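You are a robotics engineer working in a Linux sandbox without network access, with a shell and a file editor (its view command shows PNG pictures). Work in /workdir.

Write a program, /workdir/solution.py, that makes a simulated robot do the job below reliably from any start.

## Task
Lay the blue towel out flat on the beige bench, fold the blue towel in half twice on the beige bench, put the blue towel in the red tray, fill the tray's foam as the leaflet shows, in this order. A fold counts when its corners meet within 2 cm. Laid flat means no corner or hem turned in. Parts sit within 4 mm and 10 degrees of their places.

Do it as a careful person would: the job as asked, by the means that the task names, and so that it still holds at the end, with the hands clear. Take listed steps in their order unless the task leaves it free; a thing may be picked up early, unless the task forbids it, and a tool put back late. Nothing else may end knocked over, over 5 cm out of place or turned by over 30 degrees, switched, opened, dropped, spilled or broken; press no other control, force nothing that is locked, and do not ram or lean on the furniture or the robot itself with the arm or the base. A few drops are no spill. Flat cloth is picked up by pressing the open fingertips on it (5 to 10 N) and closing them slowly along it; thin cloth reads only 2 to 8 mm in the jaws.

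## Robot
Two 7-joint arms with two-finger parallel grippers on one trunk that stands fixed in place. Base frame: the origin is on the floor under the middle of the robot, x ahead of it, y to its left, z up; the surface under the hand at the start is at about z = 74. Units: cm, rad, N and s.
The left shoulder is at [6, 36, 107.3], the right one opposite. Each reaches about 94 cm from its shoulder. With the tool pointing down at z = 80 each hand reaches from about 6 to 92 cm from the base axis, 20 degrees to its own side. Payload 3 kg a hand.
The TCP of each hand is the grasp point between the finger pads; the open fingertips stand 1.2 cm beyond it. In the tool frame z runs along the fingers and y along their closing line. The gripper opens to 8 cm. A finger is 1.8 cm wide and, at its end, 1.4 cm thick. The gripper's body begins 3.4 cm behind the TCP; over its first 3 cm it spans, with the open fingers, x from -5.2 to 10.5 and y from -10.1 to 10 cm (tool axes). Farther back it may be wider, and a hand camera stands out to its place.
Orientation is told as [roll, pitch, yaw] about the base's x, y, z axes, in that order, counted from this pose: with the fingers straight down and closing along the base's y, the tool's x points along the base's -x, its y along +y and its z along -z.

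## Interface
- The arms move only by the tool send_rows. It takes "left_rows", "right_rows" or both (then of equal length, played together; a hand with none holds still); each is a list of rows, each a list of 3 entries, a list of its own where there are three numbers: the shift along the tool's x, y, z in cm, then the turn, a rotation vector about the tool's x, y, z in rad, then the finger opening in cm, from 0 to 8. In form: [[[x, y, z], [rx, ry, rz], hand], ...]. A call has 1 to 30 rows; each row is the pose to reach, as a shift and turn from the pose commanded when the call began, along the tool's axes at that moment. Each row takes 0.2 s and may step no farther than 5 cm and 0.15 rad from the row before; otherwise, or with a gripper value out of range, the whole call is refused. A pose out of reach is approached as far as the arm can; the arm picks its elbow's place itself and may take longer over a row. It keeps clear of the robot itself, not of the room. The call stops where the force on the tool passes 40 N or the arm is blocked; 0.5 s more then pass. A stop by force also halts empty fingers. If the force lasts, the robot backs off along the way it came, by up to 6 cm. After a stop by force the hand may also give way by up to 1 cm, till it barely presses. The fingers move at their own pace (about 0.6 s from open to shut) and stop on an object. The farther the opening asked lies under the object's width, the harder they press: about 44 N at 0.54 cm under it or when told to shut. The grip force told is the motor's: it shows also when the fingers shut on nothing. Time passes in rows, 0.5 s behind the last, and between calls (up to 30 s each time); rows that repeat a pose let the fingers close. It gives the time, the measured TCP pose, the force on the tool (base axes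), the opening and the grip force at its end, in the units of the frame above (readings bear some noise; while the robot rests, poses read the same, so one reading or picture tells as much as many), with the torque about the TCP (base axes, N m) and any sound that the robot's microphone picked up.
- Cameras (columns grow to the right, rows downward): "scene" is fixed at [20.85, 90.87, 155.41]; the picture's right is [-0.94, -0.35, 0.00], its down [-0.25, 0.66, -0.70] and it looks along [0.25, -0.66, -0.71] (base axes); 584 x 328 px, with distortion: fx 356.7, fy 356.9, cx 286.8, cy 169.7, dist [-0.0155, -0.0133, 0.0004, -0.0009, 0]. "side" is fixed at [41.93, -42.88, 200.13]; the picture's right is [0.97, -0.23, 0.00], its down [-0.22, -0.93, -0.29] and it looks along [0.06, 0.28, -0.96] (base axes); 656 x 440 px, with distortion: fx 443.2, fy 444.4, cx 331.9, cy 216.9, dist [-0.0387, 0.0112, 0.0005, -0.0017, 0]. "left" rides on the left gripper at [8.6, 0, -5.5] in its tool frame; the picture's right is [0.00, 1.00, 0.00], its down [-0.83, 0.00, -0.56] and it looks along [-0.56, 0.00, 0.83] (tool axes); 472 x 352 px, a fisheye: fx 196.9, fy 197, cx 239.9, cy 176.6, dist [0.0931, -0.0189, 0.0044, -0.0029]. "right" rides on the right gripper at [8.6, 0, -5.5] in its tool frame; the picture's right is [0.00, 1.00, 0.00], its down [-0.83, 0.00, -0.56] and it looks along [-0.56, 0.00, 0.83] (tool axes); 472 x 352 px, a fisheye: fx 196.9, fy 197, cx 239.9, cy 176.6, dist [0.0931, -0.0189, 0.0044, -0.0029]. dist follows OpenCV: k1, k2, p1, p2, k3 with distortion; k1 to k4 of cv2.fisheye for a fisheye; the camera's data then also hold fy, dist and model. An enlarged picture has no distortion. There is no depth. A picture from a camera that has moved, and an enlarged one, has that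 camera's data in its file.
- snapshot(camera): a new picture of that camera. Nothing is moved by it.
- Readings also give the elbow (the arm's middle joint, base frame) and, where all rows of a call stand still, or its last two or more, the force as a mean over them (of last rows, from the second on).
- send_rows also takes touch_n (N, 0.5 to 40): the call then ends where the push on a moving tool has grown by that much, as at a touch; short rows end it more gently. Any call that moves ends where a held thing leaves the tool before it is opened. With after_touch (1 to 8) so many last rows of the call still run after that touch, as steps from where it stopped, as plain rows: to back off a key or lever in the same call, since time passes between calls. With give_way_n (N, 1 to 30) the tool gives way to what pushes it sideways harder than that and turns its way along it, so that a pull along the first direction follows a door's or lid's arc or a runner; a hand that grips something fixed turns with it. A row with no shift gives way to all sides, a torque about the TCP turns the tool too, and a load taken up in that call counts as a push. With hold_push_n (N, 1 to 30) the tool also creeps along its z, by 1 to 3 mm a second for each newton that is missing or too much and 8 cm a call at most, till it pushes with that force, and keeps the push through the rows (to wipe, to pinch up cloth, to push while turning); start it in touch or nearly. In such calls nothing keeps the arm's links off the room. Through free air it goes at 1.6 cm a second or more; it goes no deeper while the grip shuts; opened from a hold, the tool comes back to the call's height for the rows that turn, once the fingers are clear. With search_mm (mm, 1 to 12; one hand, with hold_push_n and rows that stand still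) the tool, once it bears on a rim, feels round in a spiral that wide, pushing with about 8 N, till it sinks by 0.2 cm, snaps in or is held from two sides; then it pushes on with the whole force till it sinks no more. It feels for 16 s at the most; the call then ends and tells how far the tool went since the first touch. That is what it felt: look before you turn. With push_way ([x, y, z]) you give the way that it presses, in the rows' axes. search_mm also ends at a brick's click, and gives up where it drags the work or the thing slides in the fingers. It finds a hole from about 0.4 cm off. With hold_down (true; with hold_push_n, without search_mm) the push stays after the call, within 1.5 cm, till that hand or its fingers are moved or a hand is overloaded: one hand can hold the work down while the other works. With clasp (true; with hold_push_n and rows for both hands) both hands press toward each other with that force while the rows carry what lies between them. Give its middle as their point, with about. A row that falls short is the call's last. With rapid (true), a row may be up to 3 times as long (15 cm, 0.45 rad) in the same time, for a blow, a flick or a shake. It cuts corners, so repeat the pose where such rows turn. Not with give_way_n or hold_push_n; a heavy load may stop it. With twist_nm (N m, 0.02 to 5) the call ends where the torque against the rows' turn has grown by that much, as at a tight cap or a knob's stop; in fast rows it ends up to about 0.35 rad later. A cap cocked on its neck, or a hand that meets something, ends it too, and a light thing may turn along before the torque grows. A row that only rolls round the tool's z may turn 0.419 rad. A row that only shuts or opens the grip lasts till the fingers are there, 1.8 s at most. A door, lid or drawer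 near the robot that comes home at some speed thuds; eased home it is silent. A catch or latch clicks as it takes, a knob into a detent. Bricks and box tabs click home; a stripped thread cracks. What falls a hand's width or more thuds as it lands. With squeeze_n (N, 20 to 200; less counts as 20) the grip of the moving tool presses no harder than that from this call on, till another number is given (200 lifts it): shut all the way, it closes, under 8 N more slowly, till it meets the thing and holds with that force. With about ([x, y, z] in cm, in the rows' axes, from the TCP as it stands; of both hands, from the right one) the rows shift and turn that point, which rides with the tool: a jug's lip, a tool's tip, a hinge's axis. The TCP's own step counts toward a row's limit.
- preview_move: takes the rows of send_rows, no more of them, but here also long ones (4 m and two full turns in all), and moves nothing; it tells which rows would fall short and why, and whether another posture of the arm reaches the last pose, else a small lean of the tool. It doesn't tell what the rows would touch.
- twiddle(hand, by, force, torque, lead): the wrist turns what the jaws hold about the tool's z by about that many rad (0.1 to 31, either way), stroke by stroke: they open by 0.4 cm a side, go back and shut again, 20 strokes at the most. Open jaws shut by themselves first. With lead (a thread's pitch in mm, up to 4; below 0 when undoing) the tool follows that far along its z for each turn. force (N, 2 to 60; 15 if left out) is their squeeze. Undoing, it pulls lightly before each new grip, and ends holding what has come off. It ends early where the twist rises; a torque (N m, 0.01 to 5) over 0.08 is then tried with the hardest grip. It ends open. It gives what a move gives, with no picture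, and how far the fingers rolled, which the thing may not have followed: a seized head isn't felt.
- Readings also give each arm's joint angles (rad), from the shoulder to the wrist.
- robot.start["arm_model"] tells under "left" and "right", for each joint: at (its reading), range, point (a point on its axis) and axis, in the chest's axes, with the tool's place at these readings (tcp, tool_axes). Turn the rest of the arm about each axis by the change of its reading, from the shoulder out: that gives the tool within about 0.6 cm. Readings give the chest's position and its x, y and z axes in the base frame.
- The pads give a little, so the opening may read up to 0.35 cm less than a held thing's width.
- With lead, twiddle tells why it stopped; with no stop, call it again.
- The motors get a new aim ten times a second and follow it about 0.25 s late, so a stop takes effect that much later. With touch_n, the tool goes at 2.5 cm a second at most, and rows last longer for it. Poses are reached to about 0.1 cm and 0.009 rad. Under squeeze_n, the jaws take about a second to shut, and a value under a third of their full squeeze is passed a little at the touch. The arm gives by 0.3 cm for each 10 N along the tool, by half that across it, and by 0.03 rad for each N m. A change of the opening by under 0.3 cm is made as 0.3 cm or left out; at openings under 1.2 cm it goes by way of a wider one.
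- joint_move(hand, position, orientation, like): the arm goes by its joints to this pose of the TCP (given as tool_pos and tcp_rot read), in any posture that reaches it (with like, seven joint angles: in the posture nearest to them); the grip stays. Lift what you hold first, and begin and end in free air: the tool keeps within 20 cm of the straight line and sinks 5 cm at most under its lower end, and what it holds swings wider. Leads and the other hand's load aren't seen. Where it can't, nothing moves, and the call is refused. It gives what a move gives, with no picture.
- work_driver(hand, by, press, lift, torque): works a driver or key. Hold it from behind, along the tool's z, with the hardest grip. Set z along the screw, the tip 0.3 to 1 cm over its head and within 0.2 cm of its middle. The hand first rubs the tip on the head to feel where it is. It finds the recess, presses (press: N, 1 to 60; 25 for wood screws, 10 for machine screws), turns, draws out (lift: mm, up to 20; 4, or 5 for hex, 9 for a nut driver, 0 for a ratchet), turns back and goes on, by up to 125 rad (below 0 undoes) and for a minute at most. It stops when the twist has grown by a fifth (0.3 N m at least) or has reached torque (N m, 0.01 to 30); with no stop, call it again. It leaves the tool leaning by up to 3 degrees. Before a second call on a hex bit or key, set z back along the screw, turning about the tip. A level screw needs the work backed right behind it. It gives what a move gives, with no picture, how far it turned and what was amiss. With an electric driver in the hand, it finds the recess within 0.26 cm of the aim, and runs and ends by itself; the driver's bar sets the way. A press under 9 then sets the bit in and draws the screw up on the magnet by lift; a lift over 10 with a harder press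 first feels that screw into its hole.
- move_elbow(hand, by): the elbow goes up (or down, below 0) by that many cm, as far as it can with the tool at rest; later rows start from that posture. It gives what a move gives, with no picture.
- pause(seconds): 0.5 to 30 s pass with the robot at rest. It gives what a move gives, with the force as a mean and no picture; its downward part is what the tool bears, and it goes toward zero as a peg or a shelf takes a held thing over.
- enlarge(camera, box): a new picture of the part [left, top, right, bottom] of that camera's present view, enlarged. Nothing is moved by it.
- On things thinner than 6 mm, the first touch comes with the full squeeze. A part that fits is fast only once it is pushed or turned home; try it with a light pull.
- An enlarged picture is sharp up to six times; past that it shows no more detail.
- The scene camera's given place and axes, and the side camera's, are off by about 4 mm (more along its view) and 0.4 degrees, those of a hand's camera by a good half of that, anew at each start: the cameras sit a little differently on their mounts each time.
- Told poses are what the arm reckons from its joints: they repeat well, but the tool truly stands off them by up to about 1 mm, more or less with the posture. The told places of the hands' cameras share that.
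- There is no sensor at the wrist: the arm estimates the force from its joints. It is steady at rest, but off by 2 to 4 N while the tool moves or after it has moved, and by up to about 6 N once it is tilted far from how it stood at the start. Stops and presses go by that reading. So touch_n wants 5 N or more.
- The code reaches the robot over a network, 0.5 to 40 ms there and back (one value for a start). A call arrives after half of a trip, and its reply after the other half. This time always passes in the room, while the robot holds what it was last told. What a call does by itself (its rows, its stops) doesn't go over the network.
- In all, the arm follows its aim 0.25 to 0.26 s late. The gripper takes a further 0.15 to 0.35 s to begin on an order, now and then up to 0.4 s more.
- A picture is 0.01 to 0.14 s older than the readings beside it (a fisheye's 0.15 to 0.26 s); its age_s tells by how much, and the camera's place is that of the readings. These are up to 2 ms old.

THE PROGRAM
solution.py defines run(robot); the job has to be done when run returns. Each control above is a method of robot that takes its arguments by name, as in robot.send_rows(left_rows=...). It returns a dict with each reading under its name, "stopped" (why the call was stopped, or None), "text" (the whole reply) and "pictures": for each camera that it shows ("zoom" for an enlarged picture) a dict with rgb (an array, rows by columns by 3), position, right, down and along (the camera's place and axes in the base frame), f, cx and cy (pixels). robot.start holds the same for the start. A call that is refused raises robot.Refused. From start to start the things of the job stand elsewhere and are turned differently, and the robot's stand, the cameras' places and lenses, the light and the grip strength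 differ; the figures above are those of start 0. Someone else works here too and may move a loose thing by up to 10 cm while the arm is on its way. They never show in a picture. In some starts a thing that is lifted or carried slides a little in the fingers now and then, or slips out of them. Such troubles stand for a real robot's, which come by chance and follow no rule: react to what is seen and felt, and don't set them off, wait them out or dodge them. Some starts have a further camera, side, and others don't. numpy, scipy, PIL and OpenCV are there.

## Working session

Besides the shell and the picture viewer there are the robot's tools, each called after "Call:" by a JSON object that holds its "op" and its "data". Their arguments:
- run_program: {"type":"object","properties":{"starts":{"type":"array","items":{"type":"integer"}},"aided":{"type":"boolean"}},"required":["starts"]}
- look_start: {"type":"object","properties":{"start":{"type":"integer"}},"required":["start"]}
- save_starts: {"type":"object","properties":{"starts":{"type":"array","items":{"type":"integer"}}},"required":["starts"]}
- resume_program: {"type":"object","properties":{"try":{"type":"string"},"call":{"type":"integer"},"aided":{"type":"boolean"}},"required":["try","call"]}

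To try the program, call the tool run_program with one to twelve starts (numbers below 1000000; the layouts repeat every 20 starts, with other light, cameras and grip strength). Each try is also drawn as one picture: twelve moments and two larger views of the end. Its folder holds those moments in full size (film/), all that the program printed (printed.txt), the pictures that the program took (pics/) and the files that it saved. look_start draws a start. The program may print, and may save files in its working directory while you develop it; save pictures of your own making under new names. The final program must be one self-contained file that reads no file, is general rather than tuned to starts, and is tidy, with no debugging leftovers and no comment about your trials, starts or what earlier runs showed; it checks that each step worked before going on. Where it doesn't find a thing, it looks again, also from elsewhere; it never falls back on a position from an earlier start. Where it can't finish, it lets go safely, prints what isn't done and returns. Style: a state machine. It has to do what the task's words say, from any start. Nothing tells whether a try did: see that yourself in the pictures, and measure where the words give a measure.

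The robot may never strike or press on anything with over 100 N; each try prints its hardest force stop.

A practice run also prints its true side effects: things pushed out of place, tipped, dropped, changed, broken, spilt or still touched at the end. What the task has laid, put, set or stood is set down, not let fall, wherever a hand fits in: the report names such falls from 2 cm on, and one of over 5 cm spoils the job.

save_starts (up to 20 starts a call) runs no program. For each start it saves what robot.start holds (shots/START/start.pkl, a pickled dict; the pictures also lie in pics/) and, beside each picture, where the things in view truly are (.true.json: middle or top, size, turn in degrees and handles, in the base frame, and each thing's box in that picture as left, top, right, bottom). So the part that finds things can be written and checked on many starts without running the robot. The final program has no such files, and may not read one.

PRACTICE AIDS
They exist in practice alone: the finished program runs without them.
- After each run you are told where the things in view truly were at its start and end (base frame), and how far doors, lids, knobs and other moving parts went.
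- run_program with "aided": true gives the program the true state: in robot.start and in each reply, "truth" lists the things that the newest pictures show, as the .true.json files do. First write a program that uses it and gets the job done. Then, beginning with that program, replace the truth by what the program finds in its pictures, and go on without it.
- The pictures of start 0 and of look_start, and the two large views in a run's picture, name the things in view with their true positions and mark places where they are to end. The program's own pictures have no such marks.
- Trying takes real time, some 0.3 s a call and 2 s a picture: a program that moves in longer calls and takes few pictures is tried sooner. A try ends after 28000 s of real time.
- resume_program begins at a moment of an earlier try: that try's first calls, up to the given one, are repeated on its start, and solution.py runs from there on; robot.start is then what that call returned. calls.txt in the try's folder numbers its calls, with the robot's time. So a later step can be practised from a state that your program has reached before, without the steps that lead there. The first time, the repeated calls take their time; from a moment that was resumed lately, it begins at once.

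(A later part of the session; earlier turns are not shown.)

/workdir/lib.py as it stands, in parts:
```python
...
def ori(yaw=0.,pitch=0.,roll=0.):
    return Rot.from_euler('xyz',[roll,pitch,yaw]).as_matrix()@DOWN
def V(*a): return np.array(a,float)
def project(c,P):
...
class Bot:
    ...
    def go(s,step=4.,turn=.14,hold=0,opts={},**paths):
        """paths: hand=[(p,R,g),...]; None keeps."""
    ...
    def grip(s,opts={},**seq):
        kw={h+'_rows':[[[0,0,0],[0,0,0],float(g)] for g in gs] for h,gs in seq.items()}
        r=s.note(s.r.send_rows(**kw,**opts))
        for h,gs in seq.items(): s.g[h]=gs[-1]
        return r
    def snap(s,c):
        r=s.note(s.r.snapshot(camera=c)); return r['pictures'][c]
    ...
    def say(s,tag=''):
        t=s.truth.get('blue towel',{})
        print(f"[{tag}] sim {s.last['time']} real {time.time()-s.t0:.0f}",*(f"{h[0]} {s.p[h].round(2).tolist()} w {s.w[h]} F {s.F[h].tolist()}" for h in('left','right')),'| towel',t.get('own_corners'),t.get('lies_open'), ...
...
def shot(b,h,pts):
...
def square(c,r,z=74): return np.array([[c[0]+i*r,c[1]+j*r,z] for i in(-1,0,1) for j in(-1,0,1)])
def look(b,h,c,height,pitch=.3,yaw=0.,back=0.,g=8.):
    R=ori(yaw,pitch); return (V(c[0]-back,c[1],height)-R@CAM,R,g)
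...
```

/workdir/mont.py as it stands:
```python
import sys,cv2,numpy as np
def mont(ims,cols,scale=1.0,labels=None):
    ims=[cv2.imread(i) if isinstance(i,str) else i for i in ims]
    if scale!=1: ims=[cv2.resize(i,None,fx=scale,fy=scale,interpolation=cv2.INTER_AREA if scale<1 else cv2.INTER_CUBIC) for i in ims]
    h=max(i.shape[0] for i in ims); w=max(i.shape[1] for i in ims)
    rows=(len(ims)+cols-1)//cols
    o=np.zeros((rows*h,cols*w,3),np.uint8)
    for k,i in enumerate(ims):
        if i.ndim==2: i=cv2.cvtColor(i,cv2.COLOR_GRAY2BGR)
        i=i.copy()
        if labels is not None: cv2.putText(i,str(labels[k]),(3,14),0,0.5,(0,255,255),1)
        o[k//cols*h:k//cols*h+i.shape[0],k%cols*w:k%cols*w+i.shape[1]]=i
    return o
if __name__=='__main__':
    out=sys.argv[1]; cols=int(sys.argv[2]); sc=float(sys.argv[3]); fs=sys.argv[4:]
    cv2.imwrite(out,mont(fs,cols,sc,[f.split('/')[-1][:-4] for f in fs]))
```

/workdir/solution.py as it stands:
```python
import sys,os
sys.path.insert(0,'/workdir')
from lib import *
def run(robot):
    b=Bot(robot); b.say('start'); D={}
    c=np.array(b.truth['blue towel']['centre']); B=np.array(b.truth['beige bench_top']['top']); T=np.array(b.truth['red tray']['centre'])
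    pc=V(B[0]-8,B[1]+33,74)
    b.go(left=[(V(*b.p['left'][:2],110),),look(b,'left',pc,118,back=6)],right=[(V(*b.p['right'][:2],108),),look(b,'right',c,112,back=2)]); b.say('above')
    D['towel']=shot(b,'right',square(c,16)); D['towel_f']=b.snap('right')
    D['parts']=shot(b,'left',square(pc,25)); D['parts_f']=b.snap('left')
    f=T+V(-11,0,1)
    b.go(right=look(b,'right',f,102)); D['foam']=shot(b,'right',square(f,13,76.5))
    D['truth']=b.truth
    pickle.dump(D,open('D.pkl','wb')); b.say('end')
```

```bash
cd /workdir; sed -i "s/^def run(robot):/def run(robot):\n    sys.stdout=open('log.txt','w',buffering=1)/" solution.py; ls -l --time-style=full-iso runs/004_start*/D.pkl runs/004_start*/solution.py | awk '{print $7,$9}' | sort
```

```text
07:36:58.208407184 runs/004_start7/solution.py
07:36:59.677063503 runs/004_start5/solution.py
07:37:01.994606535 runs/004_start9/solution.py
07:37:02.122471222 runs/004_start6/solution.py
07:37:02.222723001 runs/004_start2/solution.py
07:37:02.316169459 runs/004_start0/solution.py
07:37:12.136406558 runs/004_start7/D.pkl
07:37:14.576699308 runs/004_start5/D.pkl
07:37:14.972406431 runs/004_start0/D.pkl
07:37:15.732406397 runs/004_start2/D.pkl
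07:37:17.724791342 runs/004_start9/D.pkl
07:37:18.501151018 runs/004_start6/D.pkl
07:37:37.026370068 runs/004_start8/solution.py
07:37:40.119625255 runs/004_start4/solution.py
07:37:42.374828215 runs/004_start1/solution.py
07:37:43.572416483 runs/004_start3/solution.py
07:37:50.208404848 runs/004_start8/D.pkl
07:37:54.432404659 runs/004_start4/D.pkl
07:37:56.252404577 runs/004_start1/D.pkl
07:37:57.864404504 runs/004_start3/D.pkl
```

Call:
{"op": "run_program", "data": {"starts": [10,11,12,13,14,15,16,17,18,19], "aided": true}}

```text
start 10: the program ran to its end; ended at 5 s after 7 calls; force stops 0; side effects: none; picture: runs/005_start10/film.png
truly, at the start (base frame, cm): blue towel middle [62.6, -7.1, 75.8], its own corners [[65.7, -6.0, 74.1], [69.7, -16.0, 75.9], [61.3, -21.1, 74.1], [57.3, 2.1, 74.1]], 33% lying open; beige bench top [59.7, -2.0, 74.0], turned -90.0 degrees; red tray top [63.0, -34.0, 74.4], turned -90.0 degrees; grease tin middle [61.6, 17.4, 75.8], turned 83.0 degrees; oil bottle middle [43.5, 39.9, 78.3], turned -13.0 degrees; threadlock bottle middle [55.3, 16.6, 77.5], turned 59.0 degrees; bit case middle [47.2, 30.5, 76.1], turned -4.0 degrees; earplug case middle [59.7, 24.6, 76.0], turned 114.0 degrees; air coupling middle [37.8, 43.7, 76.1], turned -85.0 degrees; red tray middle [56.5, -34.0, 75.5], turned -90.0 degrees; leaflet middle [75.8, 32.1, 88.3], turned -90.0 degrees
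truly, at the end (base frame, cm): blue towel middle [62.6, -7.1, 75.8], its own corners [[65.7, -6.0, 74.1], [69.7, -16.0, 75.9], [61.3, -21.1, 74.1], [57.3, 2.1, 74.1]], 33% lying open; beige bench top [59.7, -2.0, 74.0], turned -90.0 degrees; red tray top [63.0, -34.0, 74.4], turned -90.0 degrees; grease tin middle [61.6, 17.4, 75.8], turned 83.0 degrees; oil bottle middle [43.5, 39.9, 78.3], turned -13.0 degrees; threadlock bottle middle [55.3, 16.6, 77.5], turned 59.0 degrees; bit case middle [47.2, 30.5, 76.1], turned -4.0 degrees; earplug case middle [59.7, 24.6, 76.0], turned 114.0 degrees; air coupling middle [37.8, 43.7, 76.1], turned -85.0 degrees; red tray middle [56.5, -34.0, 75.5], turned -90.0 degrees; leaflet middle [75.8, 32.1, 88.3], turned -90.0 degrees

start 11: the program ran to its end; ended at 6 s after 7 calls; force stops 0; side effects: none; picture: runs/005_start11/film.png
truly, at the start (base frame, cm): blue towel middle [54.0, -8.9, 76.1], its own corners [[58.1, -9.2, 74.1], [62.0, -15.4, 75.5], [52.7, -20.8, 74.1], [46.8, 2.0, 74.1]], 31% lying open; beige bench top [54.7, -7.0, 74.0], turned -90.0 degrees; red tray top [58.0, -39.0, 74.4], turned -90.0 degrees; grease tin middle [57.8, 27.8, 75.8], turned -38.0 degrees; oil bottle middle [34.1, 21.8, 78.3], turned 126.0 degrees; threadlock bottle middle [33.4, 8.6, 77.5], turned -24.0 degrees; bit case middle [34.2, 37.1, 76.1], turned -61.0 degrees; earplug case middle [43.2, 28.3, 76.0], turned -23.0 degrees; air coupling middle [44.8, 21.2, 76.1], turned 3.0 degrees; leaflet middle [71.4, 31.5, 88.3], turned -90.0 degrees; red tray middle [51.5, -39.0, 75.5], turned -90.0 degrees
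truly, at the end (base frame, cm): blue towel middle [54.0, -8.9, 76.1], its own corners [[58.1, -9.2, 74.1], [62.0, -15.4, 75.5], [52.7, -20.8, 74.1], [46.8, 2.0, 74.1]], 31% lying open; beige bench top [54.7, -7.0, 74.0], turned -90.0 degrees; red tray top [58.0, -39.0, 74.4], turned -90.0 degrees; grease tin middle [57.8, 27.8, 75.8], turned -38.0 degrees; oil bottle middle [34.1, 21.8, 78.3], turned 126.0 degrees; threadlock bottle middle [33.4, 8.6, 77.5], turned -24.0 degrees; bit case middle [34.2, 37.1, 76.1], turned -61.0 degrees; earplug case middle [43.2, 28.3, 76.0], turned -23.0 degrees; air coupling middle [44.8, 21.2, 76.1], turned 3.0 degrees; red tray middle [51.5, -39.0, 75.5], turned -90.0 degrees; leaflet middle [71.4, 31.5, 88.3], turned -90.0 degrees

start 12: the program ran to its end; ended at 5 s after 7 calls; force stops 0; side effects: none; picture: runs/005_start12/film.png
truly, at the start (base frame, cm): blue towel middle [63.5, -3.5, 76.1], its own corners [[67.1, -3.1, 74.1], [70.2, -11.8, 75.5], [66.6, -14.6, 74.1], [56.4, 3.5, 74.1]], 29% lying open; beige bench top [64.7, -2.0, 74.0], turned -90.0 degrees; red tray top [68.0, -34.0, 74.4], turned -90.0 degrees; grease tin middle [54.3, 40.2, 75.8], turned 97.0 degrees; oil bottle middle [64.9, 21.9, 78.3], turned -133.0 degrees; threadlock bottle middle [64.4, 31.2, 77.5], turned 169.0 degrees; bit case middle [54.6, 22.9, 76.1], turned -159.0 degrees; earplug case middle [56.0, 15.2, 76.0], turned -138.0 degrees; air coupling middle [63.6, 12.1, 76.1], turned 0.0 degrees; red tray middle [61.5, -34.0, 75.5], turned -90.0 degrees; leaflet middle [81.4, 36.5, 88.3], turned -90.0 degrees
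truly, at the end (base frame, cm): blue towel middle [63.5, -3.5, 76.1], its own corners [[67.1, -3.1, 74.1], [70.2, -11.8, 75.5], [66.6, -14.6, 74.1], [56.4, 3.5, 74.1]], 29% lying open; beige bench top [64.7, -2.0, 74.0], turned -90.0 degrees; red tray top [68.0, -34.0, 74.4], turned -90.0 degrees; grease tin middle [54.3, 40.2, 75.8], turned 97.0 degrees; oil bottle middle [64.9, 21.9, 78.3], turned -133.0 degrees; threadlock bottle middle [64.4, 31.2, 77.5], turned 169.0 degrees; bit case middle [54.6, 22.9, 76.1], turned -159.0 degrees; earplug case middle [56.0, 15.2, 76.0], turned -138.0 degrees; air coupling middle [63.6, 12.1, 76.1], turned 0.0 degrees; red tray middle [61.5, -34.0, 75.5], turned -90.0 degrees; leaflet middle [81.4, 36.5, 88.3], turned -90.0 degrees

start 13: the program ran to its end; ended at 6 s after 7 calls; force stops 0; side effects: none; picture: runs/005_start13/film.png
truly, at the start (base frame, cm): blue towel middle [61.5, -11.7, 75.9], its own corners [[65.2, -10.1, 74.1], [70.9, -15.6, 75.6], [65.6, -23.0, 75.1], [52.7, -3.4, 74.1]], 31% lying open; beige bench top [59.7, -7.0, 74.0], turned -90.0 degrees; red tray top [63.0, -39.0, 74.4], turned -90.0 degrees; grease tin middle [50.2, 22.5, 75.8], turned 7.0 degrees; oil bottle middle [42.0, 32.1, 78.3], turned -12.0 degrees; threadlock bottle middle [61.6, 21.7, 77.5], turned 20.0 degrees; bit case middle [49.5, 34.5, 76.1], turned -66.0 degrees; earplug case middle [62.0, 33.5, 76.0], turned 24.0 degrees; air coupling middle [41.5, 38.9, 76.1], turned 105.0 degrees; leaflet middle [75.8, 31.4, 88.3], turned -94.0 degrees; red tray middle [56.5, -39.0, 75.5], turned -90.0 degrees
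truly, at the end (base frame, cm): blue towel middle [61.5, -11.7, 75.9], its own corners [[65.2, -10.1, 74.1], [70.9, -15.6, 75.6], [65.6, -23.0, 75.1], [52.7, -3.4, 74.1]], 31% lying open; beige bench top [59.7, -7.0, 74.0], turned -90.0 degrees; red tray top [63.0, -39.0, 74.4], turned -90.0 degrees; grease tin middle [50.2, 22.5, 75.8], turned 7.0 degrees; oil bottle middle [42.0, 32.1, 78.3], turned -12.0 degrees; threadlock bottle middle [61.6, 21.7, 77.5], turned 20.0 degrees; bit case middle [49.5, 34.5, 76.1], turned -66.0 degrees; earplug case middle [62.0, 33.5, 76.0], turned 24.0 degrees; air coupling middle [41.5, 38.9, 76.1], turned 105.0 degrees; red tray middle [56.5, -39.0, 75.5], turned -90.0 degrees; leaflet middle [75.8, 31.4, 88.3], turned -94.0 degrees

start 14: the program ran to its end; ended at 6 s after 7 calls; force stops 0; side effects: none; picture: runs/005_start14/film.png
truly, at the start (base frame, cm): blue towel middle [61.0, 5.8, 76.0], its own corners [[63.7, 6.4, 74.4], [69.7, 1.3, 74.2], [65.2, -5.0, 74.1], [50.7, 15.3, 74.3]], 31% lying open; beige bench top [59.8, 3.0, 74.0], turned -90.0 degrees; red tray top [63.0, -29.0, 74.4], turned -90.0 degrees; grease tin middle [51.9, 40.5, 75.8], turned 171.0 degrees; oil bottle middle [41.1, 25.3, 78.3], turned 20.0 degrees; threadlock bottle middle [56.0, 31.1, 77.5], turned -148.0 degrees; bit case middle [40.4, 32.0, 76.1], turned -1.0 degrees; earplug case middle [58.9, 21.0, 76.0], turned 142.0 degrees; air coupling middle [49.1, 49.5, 76.1], turned 173.0 degrees; red tray middle [56.5, -29.0, 75.5], turned -90.0 degrees; leaflet middle [76.3, 36.4, 88.3], turned -89.0 degrees
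truly, at the end (base frame, cm): blue towel middle [61.0, 5.8, 76.0], its own corners [[63.7, 6.4, 74.4], [69.7, 1.3, 74.2], [65.2, -5.0, 74.1], [50.7, 15.3, 74.3]], 31% lying open; beige bench top [59.8, 3.0, 74.0], turned -90.0 degrees; red tray top [63.0, -29.0, 74.4], turned -90.0 degrees; grease tin middle [51.9, 40.5, 75.8], turned 171.0 degrees; oil bottle middle [41.1, 25.3, 78.3], turned 20.0 degrees; threadlock bottle middle [56.0, 31.1, 77.5], turned -148.0 degrees; bit case middle [40.4, 32.0, 76.1], turned -1.0 degrees; earplug case middle [58.9, 21.0, 76.0], turned 142.0 degrees; air coupling middle [49.1, 49.5, 76.1], turned 173.0 degrees; red tray middle [56.5, -29.0, 75.5], turned -90.0 degrees; leaflet middle [76.3, 36.4, 88.3], turned -89.0 degrees

start 15: the program ran to its end; ended at 5 s after 7 calls; force stops 0; side effects: none; picture: runs/005_start15/film.png
truly, at the start (base frame, cm): blue towel middle [54.9, 10.3, 75.9], its own corners [[59.3, 9.2, 74.1], [63.2, 4.1, 75.4], [54.4, -2.1, 74.1], [46.9, 20.6, 74.1]], 32% lying open; beige bench top [59.8, 13.0, 74.0], turned -90.0 degrees; red tray top [63.0, -19.0, 74.4], turned -90.0 degrees; grease tin middle [53.4, 60.8, 75.8], turned -99.0 degrees; oil bottle middle [50.8, 53.4, 78.3], turned 99.0 degrees; threadlock bottle middle [39.9, 39.5, 77.5], turned 91.0 degrees; bit case middle [47.2, 31.9, 76.1], turned 30.0 degrees; earplug case middle [47.8, 39.2, 76.0], turned -80.0 degrees; air coupling middle [51.2, 46.2, 76.1], turned 64.0 degrees; red tray middle [56.5, -19.0, 75.5], turned -90.0 degrees; leaflet middle [72.8, 46.3, 88.3], turned -89.0 degrees
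truly, at the end (base frame, cm): blue towel middle [54.9, 10.3, 75.9], its own corners [[59.3, 9.2, 74.1], [63.2, 4.1, 75.4], [54.4, -2.1, 74.1], [46.9, 20.6, 74.1]], 32% lying open; beige bench top [59.8, 13.0, 74.0], turned -90.0 degrees; red tray top [63.0, -19.0, 74.4], turned -90.0 degrees; grease tin middle [53.4, 60.8, 75.8], turned -99.0 degrees; oil bottle middle [50.8, 53.4, 78.3], turned 99.0 degrees; threadlock bottle middle [39.9, 39.5, 77.5], turned 91.0 degrees; bit case middle [47.2, 31.9, 76.1], turned 30.0 degrees; earplug case middle [47.8, 39.2, 76.0], turned -80.0 degrees; air coupling middle [51.2, 46.2, 76.1], turned 64.0 degrees; red tray middle [56.5, -19.0, 75.5], turned -90.0 degrees; leaflet middle [72.8, 46.3, 88.3], turned -89.0 degrees

start 16: the program ran to its end; ended at 6 s after 7 calls; force stops 0; side effects: none; picture: runs/005_start16/film.png
truly, at the start (base frame, cm): blue towel middle [57.0, 10.0, 75.9], its own corners [[60.0, 12.3, 74.1], [67.2, 6.3, 75.0], [60.8, -2.0, 74.1], [47.1, 18.8, 74.1]], 32% lying open; beige bench top [64.8, 8.0, 74.0], turned -90.0 degrees; red tray top [68.0, -24.0, 74.4], turned -90.0 degrees; grease tin middle [46.9, 22.9, 75.8], turned 83.0 degrees; oil bottle middle [57.6, 44.7, 78.3], turned 31.0 degrees; threadlock bottle middle [65.2, 44.6, 77.5], turned 6.0 degrees; bit case middle [63.1, 33.3, 76.1], turned 27.0 degrees; earplug case middle [49.3, 44.7, 76.0], turned 135.0 degrees; air coupling middle [59.5, 22.2, 76.1], turned -15.0 degrees; red tray middle [61.5, -24.0, 75.5], turned -90.0 degrees; leaflet middle [81.9, 45.1, 88.3], turned -91.0 degrees
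truly, at the end (base frame, cm): blue towel middle [57.0, 10.0, 75.9], its own corners [[60.0, 12.3, 74.1], [67.2, 6.3, 75.0], [60.8, -2.0, 74.1], [47.1, 18.8, 74.1]], 32% lying open; beige bench top [64.8, 8.0, 74.0], turned -90.0 degrees; red tray top [68.0, -24.0, 74.4], turned -90.0 degrees; grease tin middle [46.9, 22.9, 75.8], turned 83.0 degrees; oil bottle middle [57.6, 44.7, 78.3], turned 31.0 degrees; threadlock bottle middle [65.2, 44.6, 77.5], turned 6.0 degrees; bit case middle [63.1, 33.3, 76.1], turned 27.0 degrees; earplug case middle [49.3, 44.7, 76.0], turned 135.0 degrees; air coupling middle [59.5, 22.2, 76.1], turned -15.0 degrees; red tray middle [61.5, -24.0, 75.5], turned -90.0 degrees; leaflet middle [81.9, 45.1, 88.3], turned -91.0 degrees

start 17: the program ran to its end; ended at 6 s after 7 calls; force stops 0; side effects: none; picture: runs/005_start17/film.png
truly, at the start (base frame, cm): blue towel middle [55.0, 3.4, 76.0], its own corners [[57.7, 6.4, 74.1], [66.2, 2.1, 75.9], [62.4, -7.3, 74.1], [41.3, 8.3, 74.1]], 34% lying open; beige bench top [49.8, 8.0, 74.0], turned -90.0 degrees; red tray top [53.0, -24.0, 74.4], turned -90.0 degrees; grease tin middle [48.9, 43.4, 75.8], turned 54.0 degrees; oil bottle middle [34.1, 40.8, 78.3], turned 172.0 degrees; threadlock bottle middle [39.1, 27.9, 77.5], turned -106.0 degrees; bit case middle [36.5, 50.0, 76.1], turned 0.0 degrees; earplug case middle [34.4, 31.3, 76.0], turned 15.0 degrees; air coupling middle [33.4, 14.4, 76.1], turned -70.0 degrees; leaflet middle [64.4, 44.8, 88.3], turned -84.0 degrees; red tray middle [46.5, -24.0, 75.5], turned -90.0 degrees
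truly, at the end (base frame, cm): blue towel middle [55.0, 3.4, 76.0], its own corners [[57.7, 6.4, 74.1], [66.2, 2.1, 75.9], [62.4, -7.3, 74.1], [41.3, 8.3, 74.1]], 34% lying open; beige bench top [49.8, 8.0, 74.0], turned -90.0 degrees; red tray top [53.0, -24.0, 74.4], turned -90.0 degrees; grease tin middle [48.9, 43.4, 75.8], turned 54.0 degrees; oil bottle middle [34.1, 40.8, 78.3], turned 172.0 degrees; threadlock bottle middle [39.1, 27.9, 77.5], turned -106.0 degrees; bit case middle [36.5, 50.0, 76.1], turned 0.0 degrees; earplug case middle [34.4, 31.3, 76.0], turned 15.0 degrees; air coupling middle [33.4, 14.4, 76.1], turned -70.0 degrees; red tray middle [46.5, -24.0, 75.5], turned -90.0 degrees; leaflet middle [64.4, 44.8, 88.3], turned -84.0 degrees

start 18: the program ran to its end; ended at 6 s after 7 calls; force stops 0; side effects: none; picture: runs/005_start18/film.png
truly, at the start (base frame, cm): blue towel middle [56.2, 10.2, 75.9], its own corners [[58.0, 13.7, 74.1], [65.6, 10.5, 74.1], [64.9, 1.8, 75.0], [44.5, 12.8, 74.1]], 31% lying open; beige bench top [49.7, 13.0, 74.0], turned -90.0 degrees; red tray top [53.0, -19.0, 74.4], turned -90.0 degrees; grease tin middle [40.0, 40.3, 75.8], turned -160.0 degrees; oil bottle middle [32.1, 32.5, 78.3], turned -145.0 degrees; threadlock bottle middle [41.5, 29.6, 77.5], turned -128.0 degrees; bit case middle [37.6, 50.3, 76.1], turned 25.0 degrees; earplug case middle [47.3, 24.6, 76.0], turned 139.0 degrees; air coupling middle [55.1, 56.3, 76.1], turned -89.0 degrees; leaflet middle [66.9, 47.7, 88.3], turned -91.0 degrees; red tray middle [46.5, -19.0, 75.5], turned -90.0 degrees
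truly, at the end (base frame, cm): blue towel middle [56.2, 10.2, 75.9], its own corners [[58.0, 13.7, 74.1], [65.6, 10.5, 74.1], [64.9, 1.8, 75.0], [44.5, 12.8, 74.1]], 31% lying open; beige bench top [49.7, 13.0, 74.0], turned -90.0 degrees; red tray top [53.0, -19.0, 74.4], turned -90.0 degrees; grease tin middle [40.0, 40.3, 75.8], turned -160.0 degrees; oil bottle middle [32.1, 32.5, 78.3], turned -145.0 degrees; threadlock bottle middle [41.5, 29.6, 77.5], turned -128.0 degrees; bit case middle [37.6, 50.3, 76.1], turned 25.0 degrees; earplug case middle [47.3, 24.6, 76.0], turned 139.0 degrees; air coupling middle [55.1, 56.3, 76.1], turned -89.0 degrees; red tray middle [46.5, -19.0, 75.5], turned -90.0 degrees; leaflet middle [66.9, 47.7, 88.3], turned -91.0 degrees

start 19: the program ran to its end; ended at 6 s after 7 calls; force stops 0; side effects: none; picture: runs/005_start19/film.png
truly, at the start (base frame, cm): blue towel middle [68.7, 7.5, 76.0], its own corners [[73.6, 9.3, 74.1], [78.0, 3.8, 76.2], [71.7, -4.6, 74.1], [58.0, 16.5, 74.2]], 30% lying open; beige bench top [64.8, 3.0, 74.0], turned -90.0 degrees; red tray top [68.0, -29.0, 74.4], turned -90.0 degrees; grease tin middle [66.3, 45.3, 75.8], turned -50.0 degrees; oil bottle middle [53.7, 51.0, 78.3], turned -173.0 degrees; threadlock bottle middle [58.4, 24.5, 77.5], turned 61.0 degrees; bit case middle [66.8, 30.2, 76.1], turned -81.0 degrees; earplug case middle [57.6, 39.5, 76.0], turned 71.0 degrees; air coupling middle [56.4, 19.5, 76.1], turned -114.0 degrees; red tray middle [61.5, -29.0, 75.5], turned -90.0 degrees; leaflet middle [80.8, 37.7, 88.3], turned -91.0 degrees
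truly, at the end (base frame, cm): blue towel middle [68.7, 7.5, 76.0], its own corners [[73.6, 9.3, 74.1], [78.0, 3.8, 76.2], [71.7, -4.6, 74.1], [58.0, 16.5, 74.2]], 30% lying open; beige bench top [64.8, 3.0, 74.0], turned -90.0 degrees; red tray top [68.0, -29.0, 74.4], turned -90.0 degrees; grease tin middle [66.3, 45.3, 75.8], turned -50.0 degrees; oil bottle middle [53.7, 51.0, 78.3], turned -173.0 degrees; threadlock bottle middle [58.4, 24.5, 77.5], turned 61.0 degrees; bit case middle [66.8, 30.2, 76.1], turned -81.0 degrees; earplug case middle [57.6, 39.5, 76.0], turned 71.0 degrees; air coupling middle [56.4, 19.5, 76.1], turned -114.0 degrees; red tray middle [61.5, -29.0, 75.5], turned -90.0 degrees; leaflet middle [80.8, 37.7, 88.3], turned -91.0 degrees
```

```bash
cd /workdir; mkdir -p data; for s in $(seq 0 19); do cp runs/00[45]_start$s/D.pkl data/survey$s.pkl; done; python3 -c "
from lib import *; from mont import *
ims=[]
for s in range(20):
    D=pickle.load(open(f'data/survey{s}.pkl','rb')); c=D['towel']; im=c['rgb'][...,::-1].copy()
    t=D['truth']['blue towel']
    for i,p in enumerate(project(c,t['own_corners'])):
        cv2.circle(im,tuple(int(x) for x in p),7,(0,0,255),1); cv2.putText(im,'%d:%.1f'%(i,t['own_corners'][i][2]-74),(int(p[0])+8,int(p[1])-8),0,.45,(0,255,255),1)
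    ims.append(im[30:430,40:440])
cv2.imwrite('tmp/a.png',mont(ims,5,1,list(range(20))))
ims=[]
for s in range(0,20,3):
    D=pickle.load(open(f'data/survey{s}.pkl','rb')); ims+= [D['parts']['rgb'][...,::-1],D['foam']['rgb'][...,::-1]]
cv2.imwrite('tmp/b.png',mont(ims[:12],4,1))
"
```

```text
(no output)
```

View /workdir/tmp/a.png

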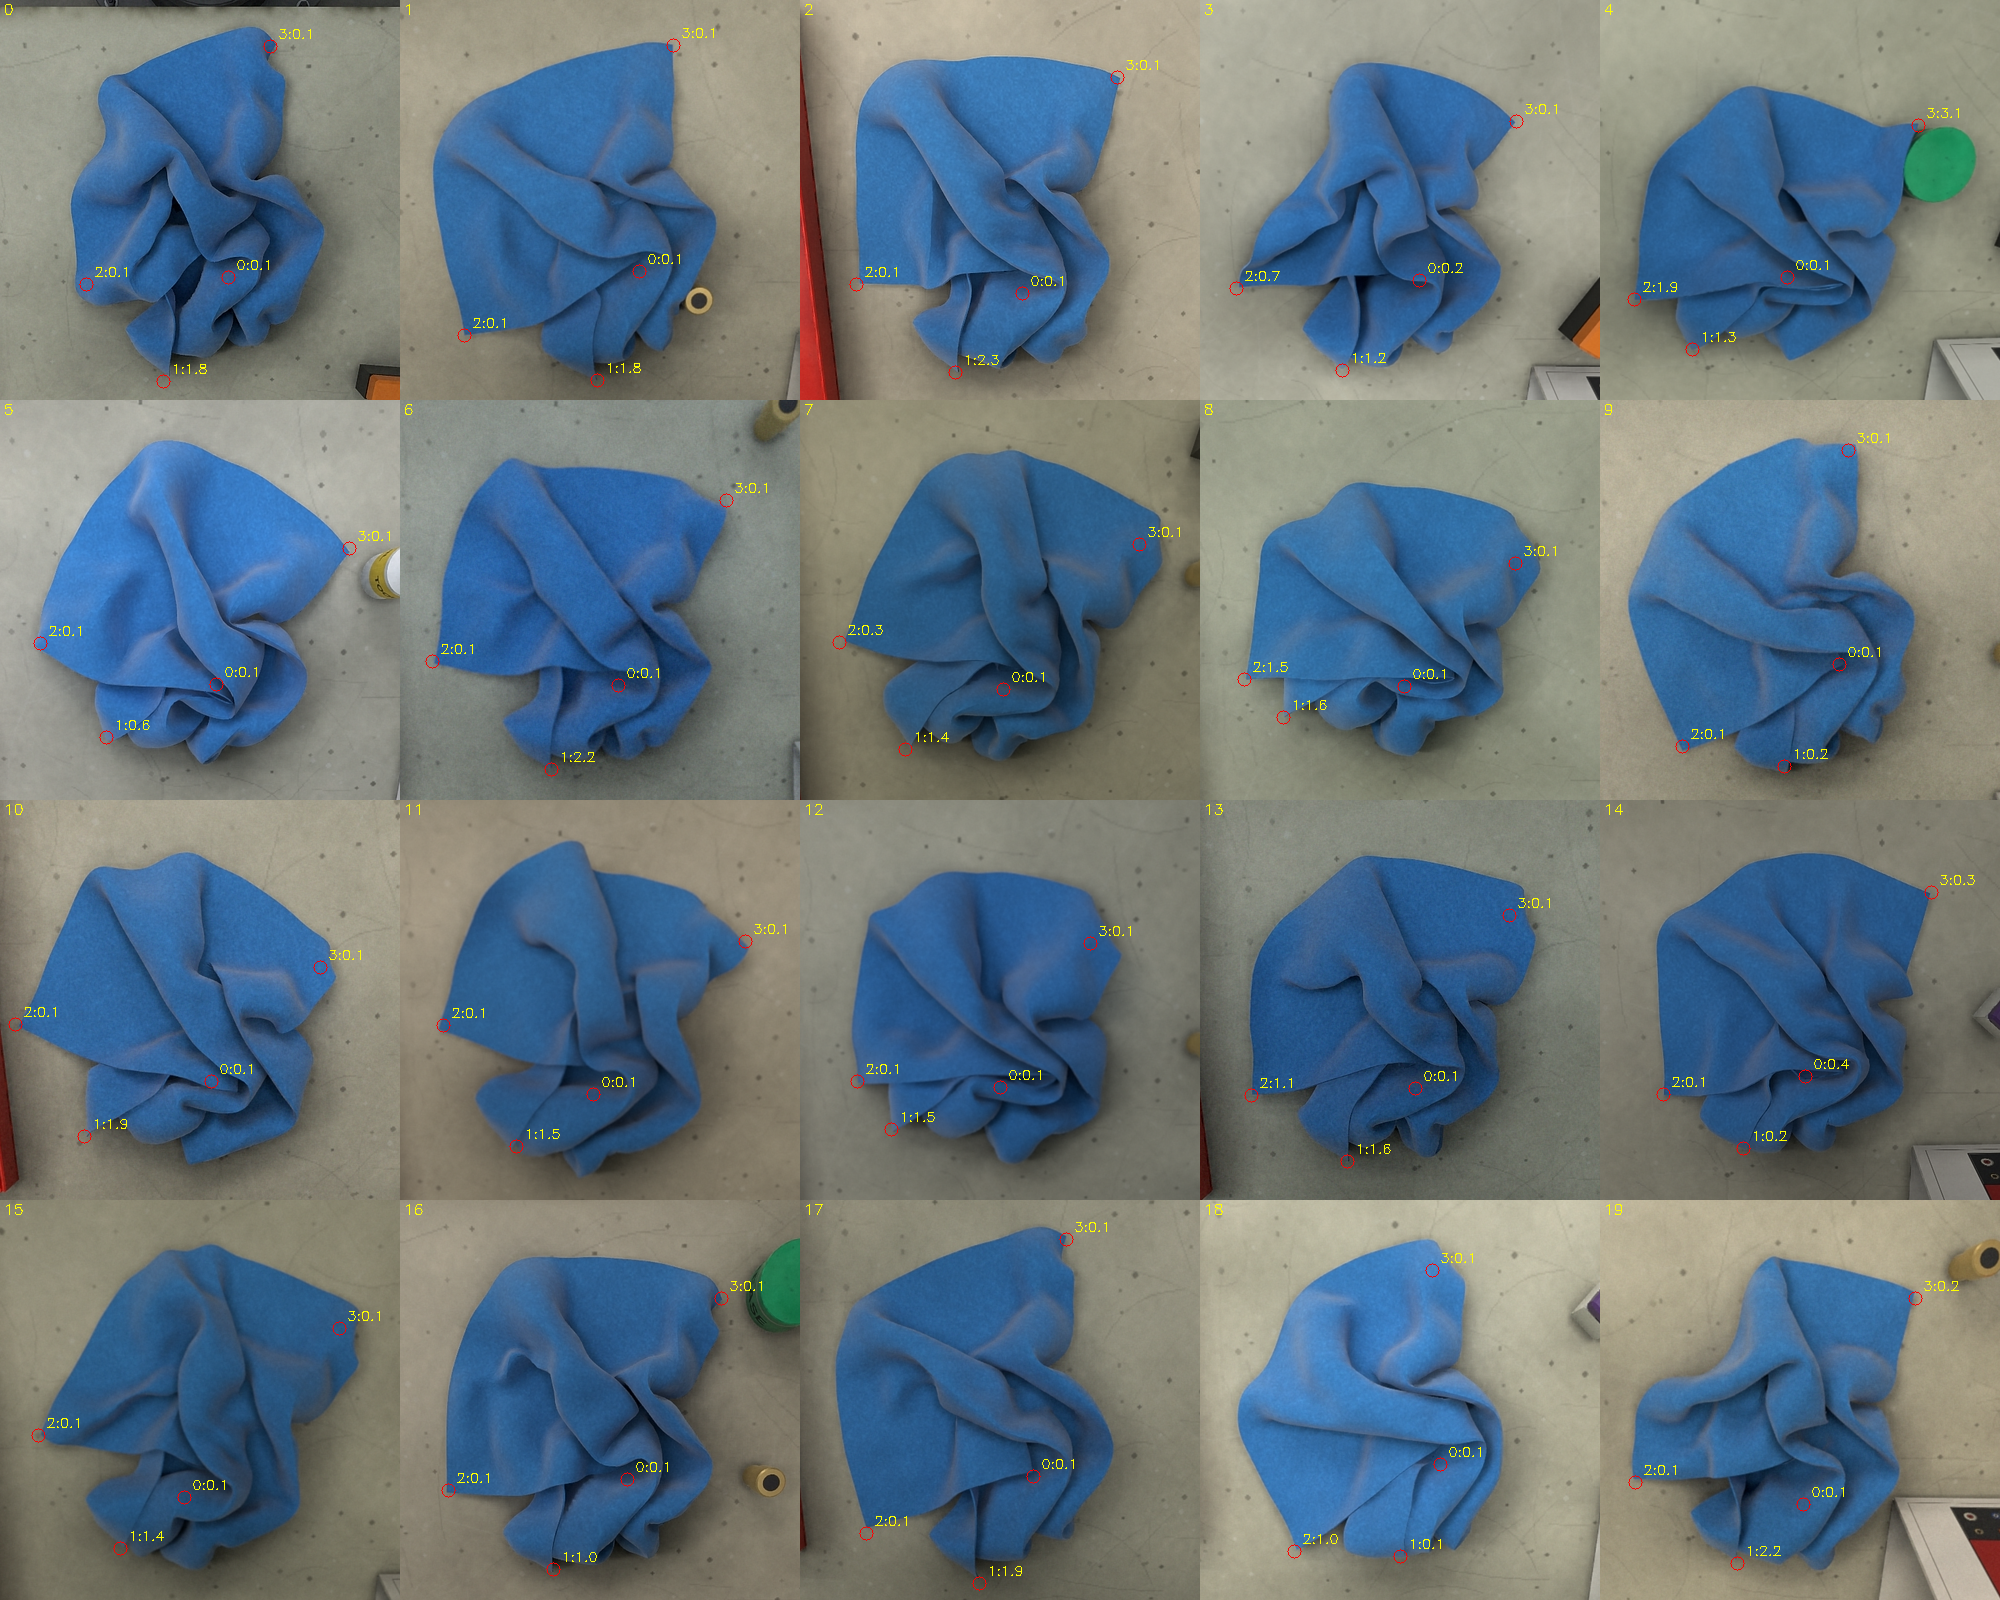

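View /workdir/tmp/b.png

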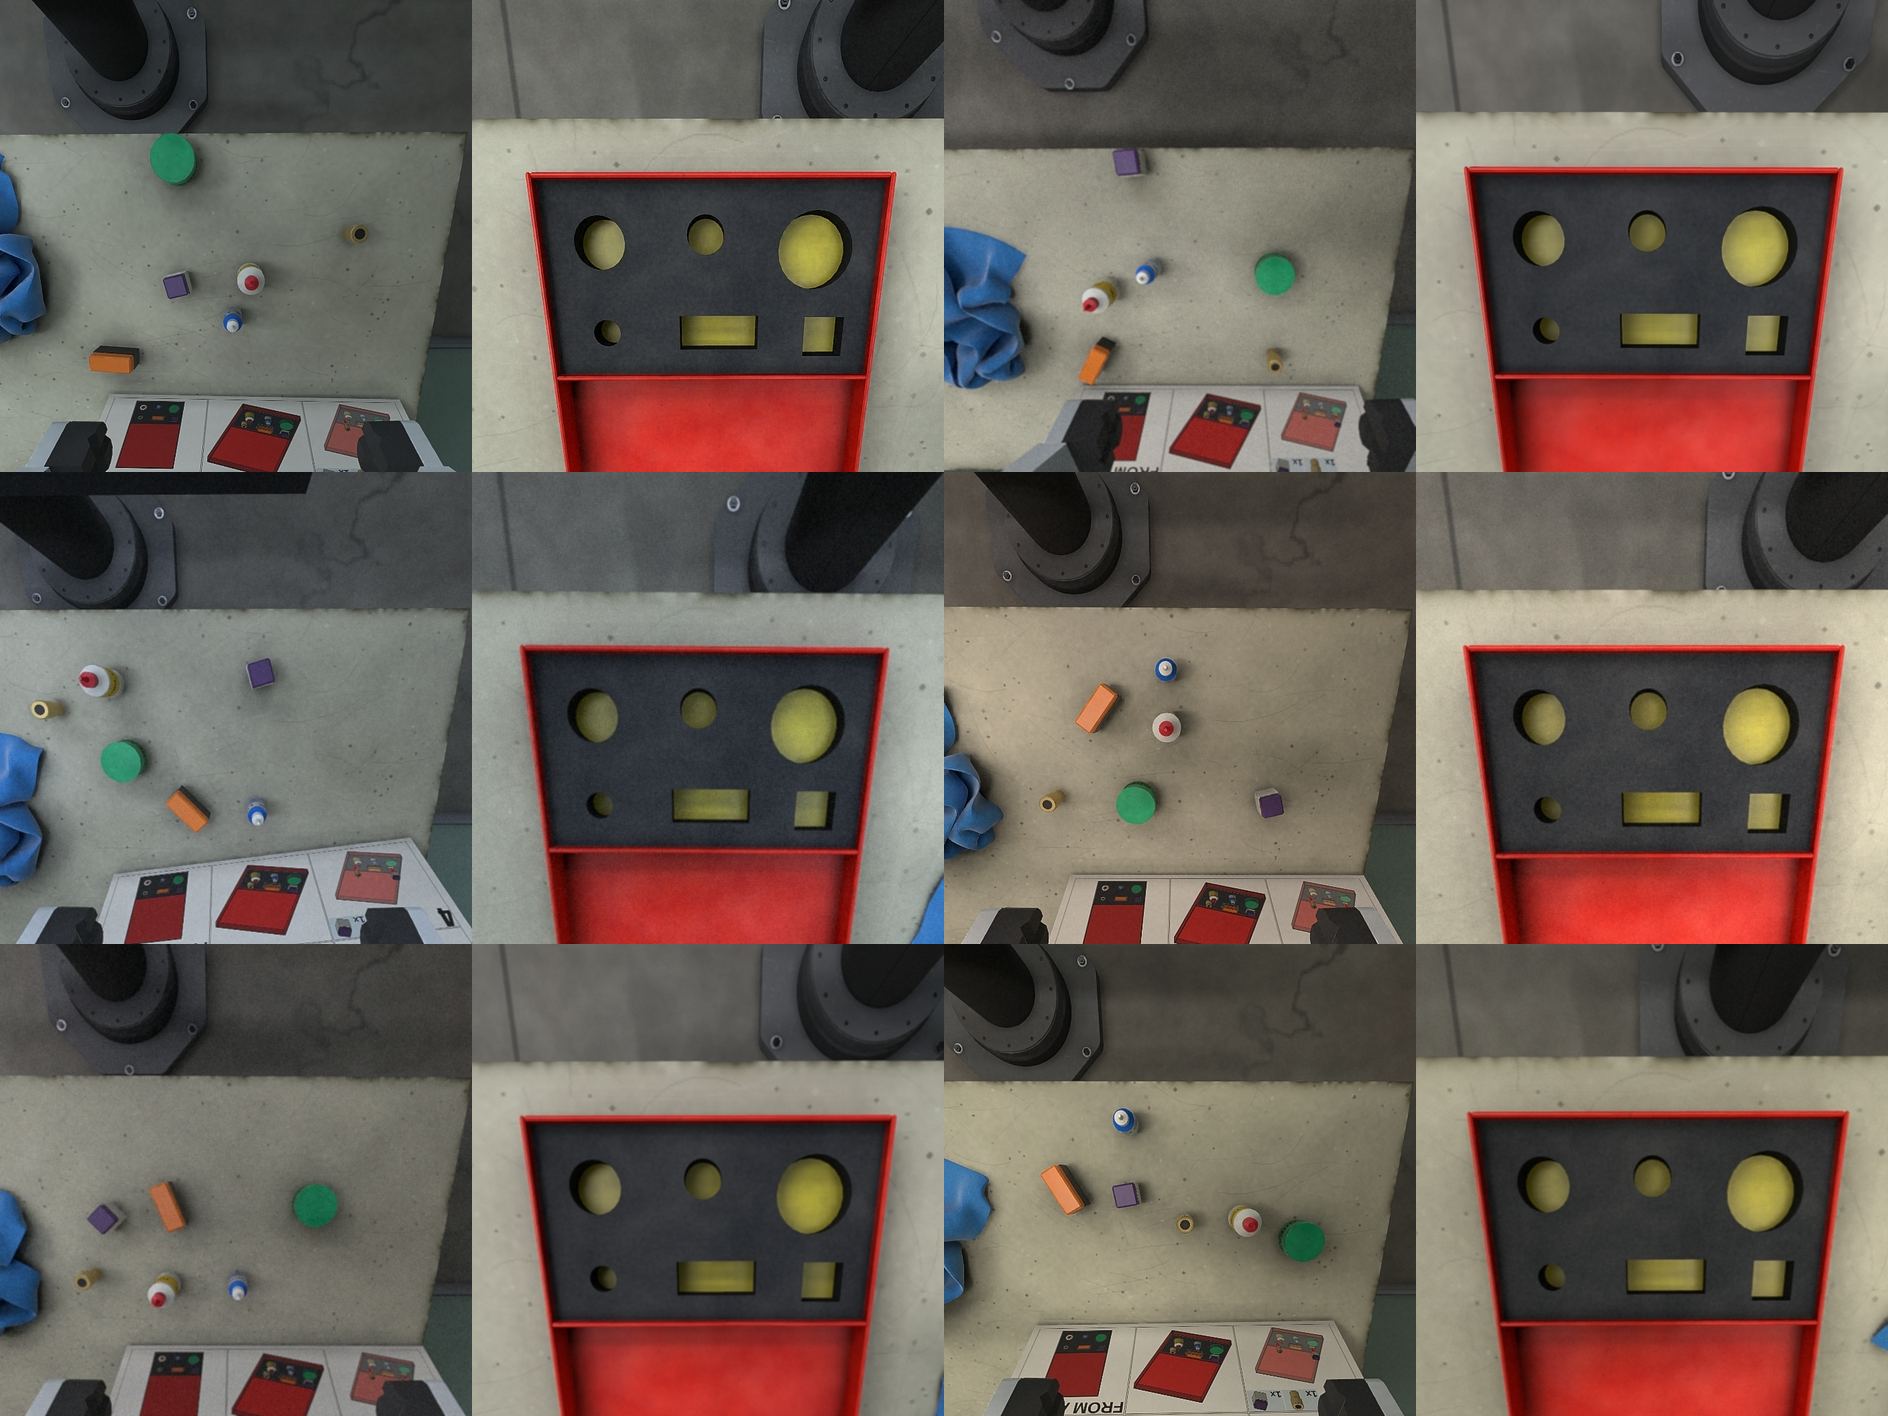

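```bash
cd /workdir; cat >> lib.py <<'E'
def blue(rgb):
    f=cv2.GaussianBlur(rgb,(0,0),1).astype(np.float32)
    return (f[...,2]-f[...,0])/(f[...,2]+f[...,0]+10)
def outline(c,z=74.3):
    m=(blue(c['rgb'])>.2).astype(np.uint8)
    cs,_=cv2.findContours(m,cv2.RETR_EXTERNAL,cv2.CHAIN_APPROX_NONE)
    k=max(cs,key=cv2.contourArea)[:,0].astype(float)
    P=back(c,k,z)[:,:2]
    if cv2.contourArea(P.astype(np.float32),True)<0: P=P[::-1]
    from scipy.ndimage import gaussian_filter1d
    P=gaussian_filter1d(P,1.5,axis=0,mode='wrap')
    P=np.vstack([P,P[:1]]); s=np.r_[0,np.cumsum(np.linalg.norm(np.diff(P,axis=0),axis=1))]
    t=np.arange(0,s[-1],.2)
    return np.stack([np.interp(t,s,P[:,0]),np.interp(t,s,P[:,1])],1)
def back(c,uv,z):
    uv=np.asarray(uv,float)
    d=((uv[...,:1]-c['cx'])/c['f'])*c['right']+((uv[...,1:]-c['cy'])/c['f'])*c['down']+c['along']
    return c['position']+d*((z-c['position'][2])/d[...,2:])
def unit(v): v=np.asarray(v,float); return v/np.linalg.norm(v)
def perp(v): return V(-v[1],v[0])
def yaw_for(line,near=0.):
    a=np.arctan2(line[1],line[0])-np.pi/2
    return near+(a-near+np.pi/2)%np.pi-np.pi/2
def startno(): 
    import os; return int(os.getcwd().split('start')[-1].split('_')[0])
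def keep(name,obj): pickle.dump(obj,open(name+'.pkl','wb'))
E
cat > solution.py <<'E'
import sys,os
sys.path.insert(0,'/workdir')
from lib import *
def run(robot):
    sys.stdout=open('log.txt','w',buffering=1)
    b=Bot(robot); b.say('start'); var=startno()//20
    c=np.array(b.truth['blue towel']['centre']); B=np.array(b.truth['beige bench_top']['top']); T=np.array(b.truth['red tray']['centre'])
    edge=B[0]-23.75; ty=T[1]+11.5
    b.go(left=[(V(*b.p['left'][:2],110),),(V(45,38,108),)],right=[(V(*b.p['right'][:2],108),),look(b,'right',c,112,back=2)])
    P=outline(shot(b,'right',square(c,16))); C=np.array(b.truth['blue towel']['own_corners'])[:,:2]; N=len(P)
    ia,ib=[int(np.argmin(np.linalg.norm(P-C[k],axis=1))) for k in(2,3)]
    sg=1 if (ib-ia)%N<N/2 else -1
    tg={};R={}
    for h,i,s in(('right',ia,sg),('left',ib,-sg)):
        hem=unit(P[(i+s*25)%N]-P[(i+s*3)%N]); n=perp(hem)*s
        if var%3==0: line=hem; q=P[i]+hem*2.2+n*1.5; near=0
        if var%3==1: line=n; q=P[i]+hem*1.8+n*1.5; near=(1.57 if h=='right' else -1.57)
        if var%3==2: line=hem+n; q=P[i]+hem*1.8+n*1.8; near=(.8 if h=='right' else -.8)
        fin=[0,1.57,.8][var%3]*(1 if h=='right' else -1)
        # turn that brings the hem along y
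        want=V(0,1) if h=='right' else V(0,-1)
        dy=np.arctan2(hem[0]*want[1]-hem[1]*want[0],hem@want)
        y0=yaw_for(line,fin-dy); tg[h]=q; R[h]=(y0,y0+dy); print(h,q,hem,R[h])
    g=3.5
    b.go(**{h:[(V(*tg[h],92),ori(R[h][0]),g),(V(*tg[h],76.2),)] for h in tg}); b.say('low')
    r=b.grip(opts=dict(hold_push_n=7),left=[g]*5,right=[g]*5); b.say('press')
    b.snap('left'); b.snap('right')
    r=b.grip(opts=dict(hold_push_n=7),left=[2.6,1.8,1,0],right=[2.6,1.8,1,0]); b.say('pinch'); print(r['left_grip_force'],r['right_grip_force'])
    b.snap('left'); b.snap('right')
    b.go(**{h:(b.p[h]+V(0,0,8),) for h in tg}); b.say('lift')
    yc=ty+17; W=25.5
    b.go(left=(V(edge+22,yc+W/2,110),ori(R['left'][1])),right=(V(edge+22,yc-W/2,110),ori(R['right'][1])),hold=4); b.say('hang'); b.snap('scene')
    x0=edge+36
    b.go(left=(V(x0,yc+W/2,108),),right=(V(x0,yc-W/2,108),)); b.say('far')
    b.go(step=2.5,left=[(V(x0-3,yc+W/2,101),),(V(edge+6,yc+W/2,79),),(V(edge+3,yc+W/2,76.5),)],right=[(V(x0-3,yc-W/2,101),),(V(edge+6,yc-W/2,79),),(V(edge+3,yc-W/2,76.5),)]); b.say('laid'); b.snap('scene')
    b.snap('left'); b.snap('right')
    b.grip(left=[3.5],right=[3.5]); b.say('open')
    b.go(left=[(b.p['left']+V(-2,0,5),),(V(45,38,108),ori(0),8)],right=[(b.p['right']+V(-2,0,5),),look(b,'right',V(edge+17,yc),116,back=2)]); b.say('end')
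    keep('flat',(shot(b,'right',square(V(edge+17,yc),19)),b.truth)); b.say('end')
E
cat > show.py <<'E'
import sys,glob,re
from mont import *
# show.py run 'cam regex' scale [last n]
run=sys.argv[1]; pat=sys.argv[2]; sc=float(sys.argv[3]); n=int(sys.argv[4]) if len(sys.argv)>4 else 99
ds=sorted(glob.glob(f'runs/{run}*'),key=lambda d:int(re.findall(r'start(\d+)',d)[0]))
L=[[f for f in sorted(glob.glob(d+'/pics/*.png'),key=lambda f:int(f.split('/')[-1].split('_')[0])) if re.search(pat,f.split('/')[-1]) and '/000_' not in f][-n:] for d in ds]
cols=max(map(len,L)); ims=[];lab=[]
if len(ds)==1: cols=min(cols,int(2000/(480*sc)))
for d,l in zip(ds,L):
    ims+=[cv2.resize(i,None,fx=472/max(i.shape[1],472),fy=472/max(i.shape[1],472),interpolation=cv2.INTER_AREA) for i in map(cv2.imread,l)]; lab+=[d.split('start')[1]+':'+f.split('/')[-1][:-4] for f in l]
    k=(-len(ims))%cols; ims+=[np.zeros((9,9,3),np.uint8)]*k; lab+=['']*k
if n==1: cols=min(len(ims),int(2000/(480*sc)))
cv2.imwrite('tmp/a.png',mont(ims,cols,sc,lab))
E
```

```text
(no output)
```

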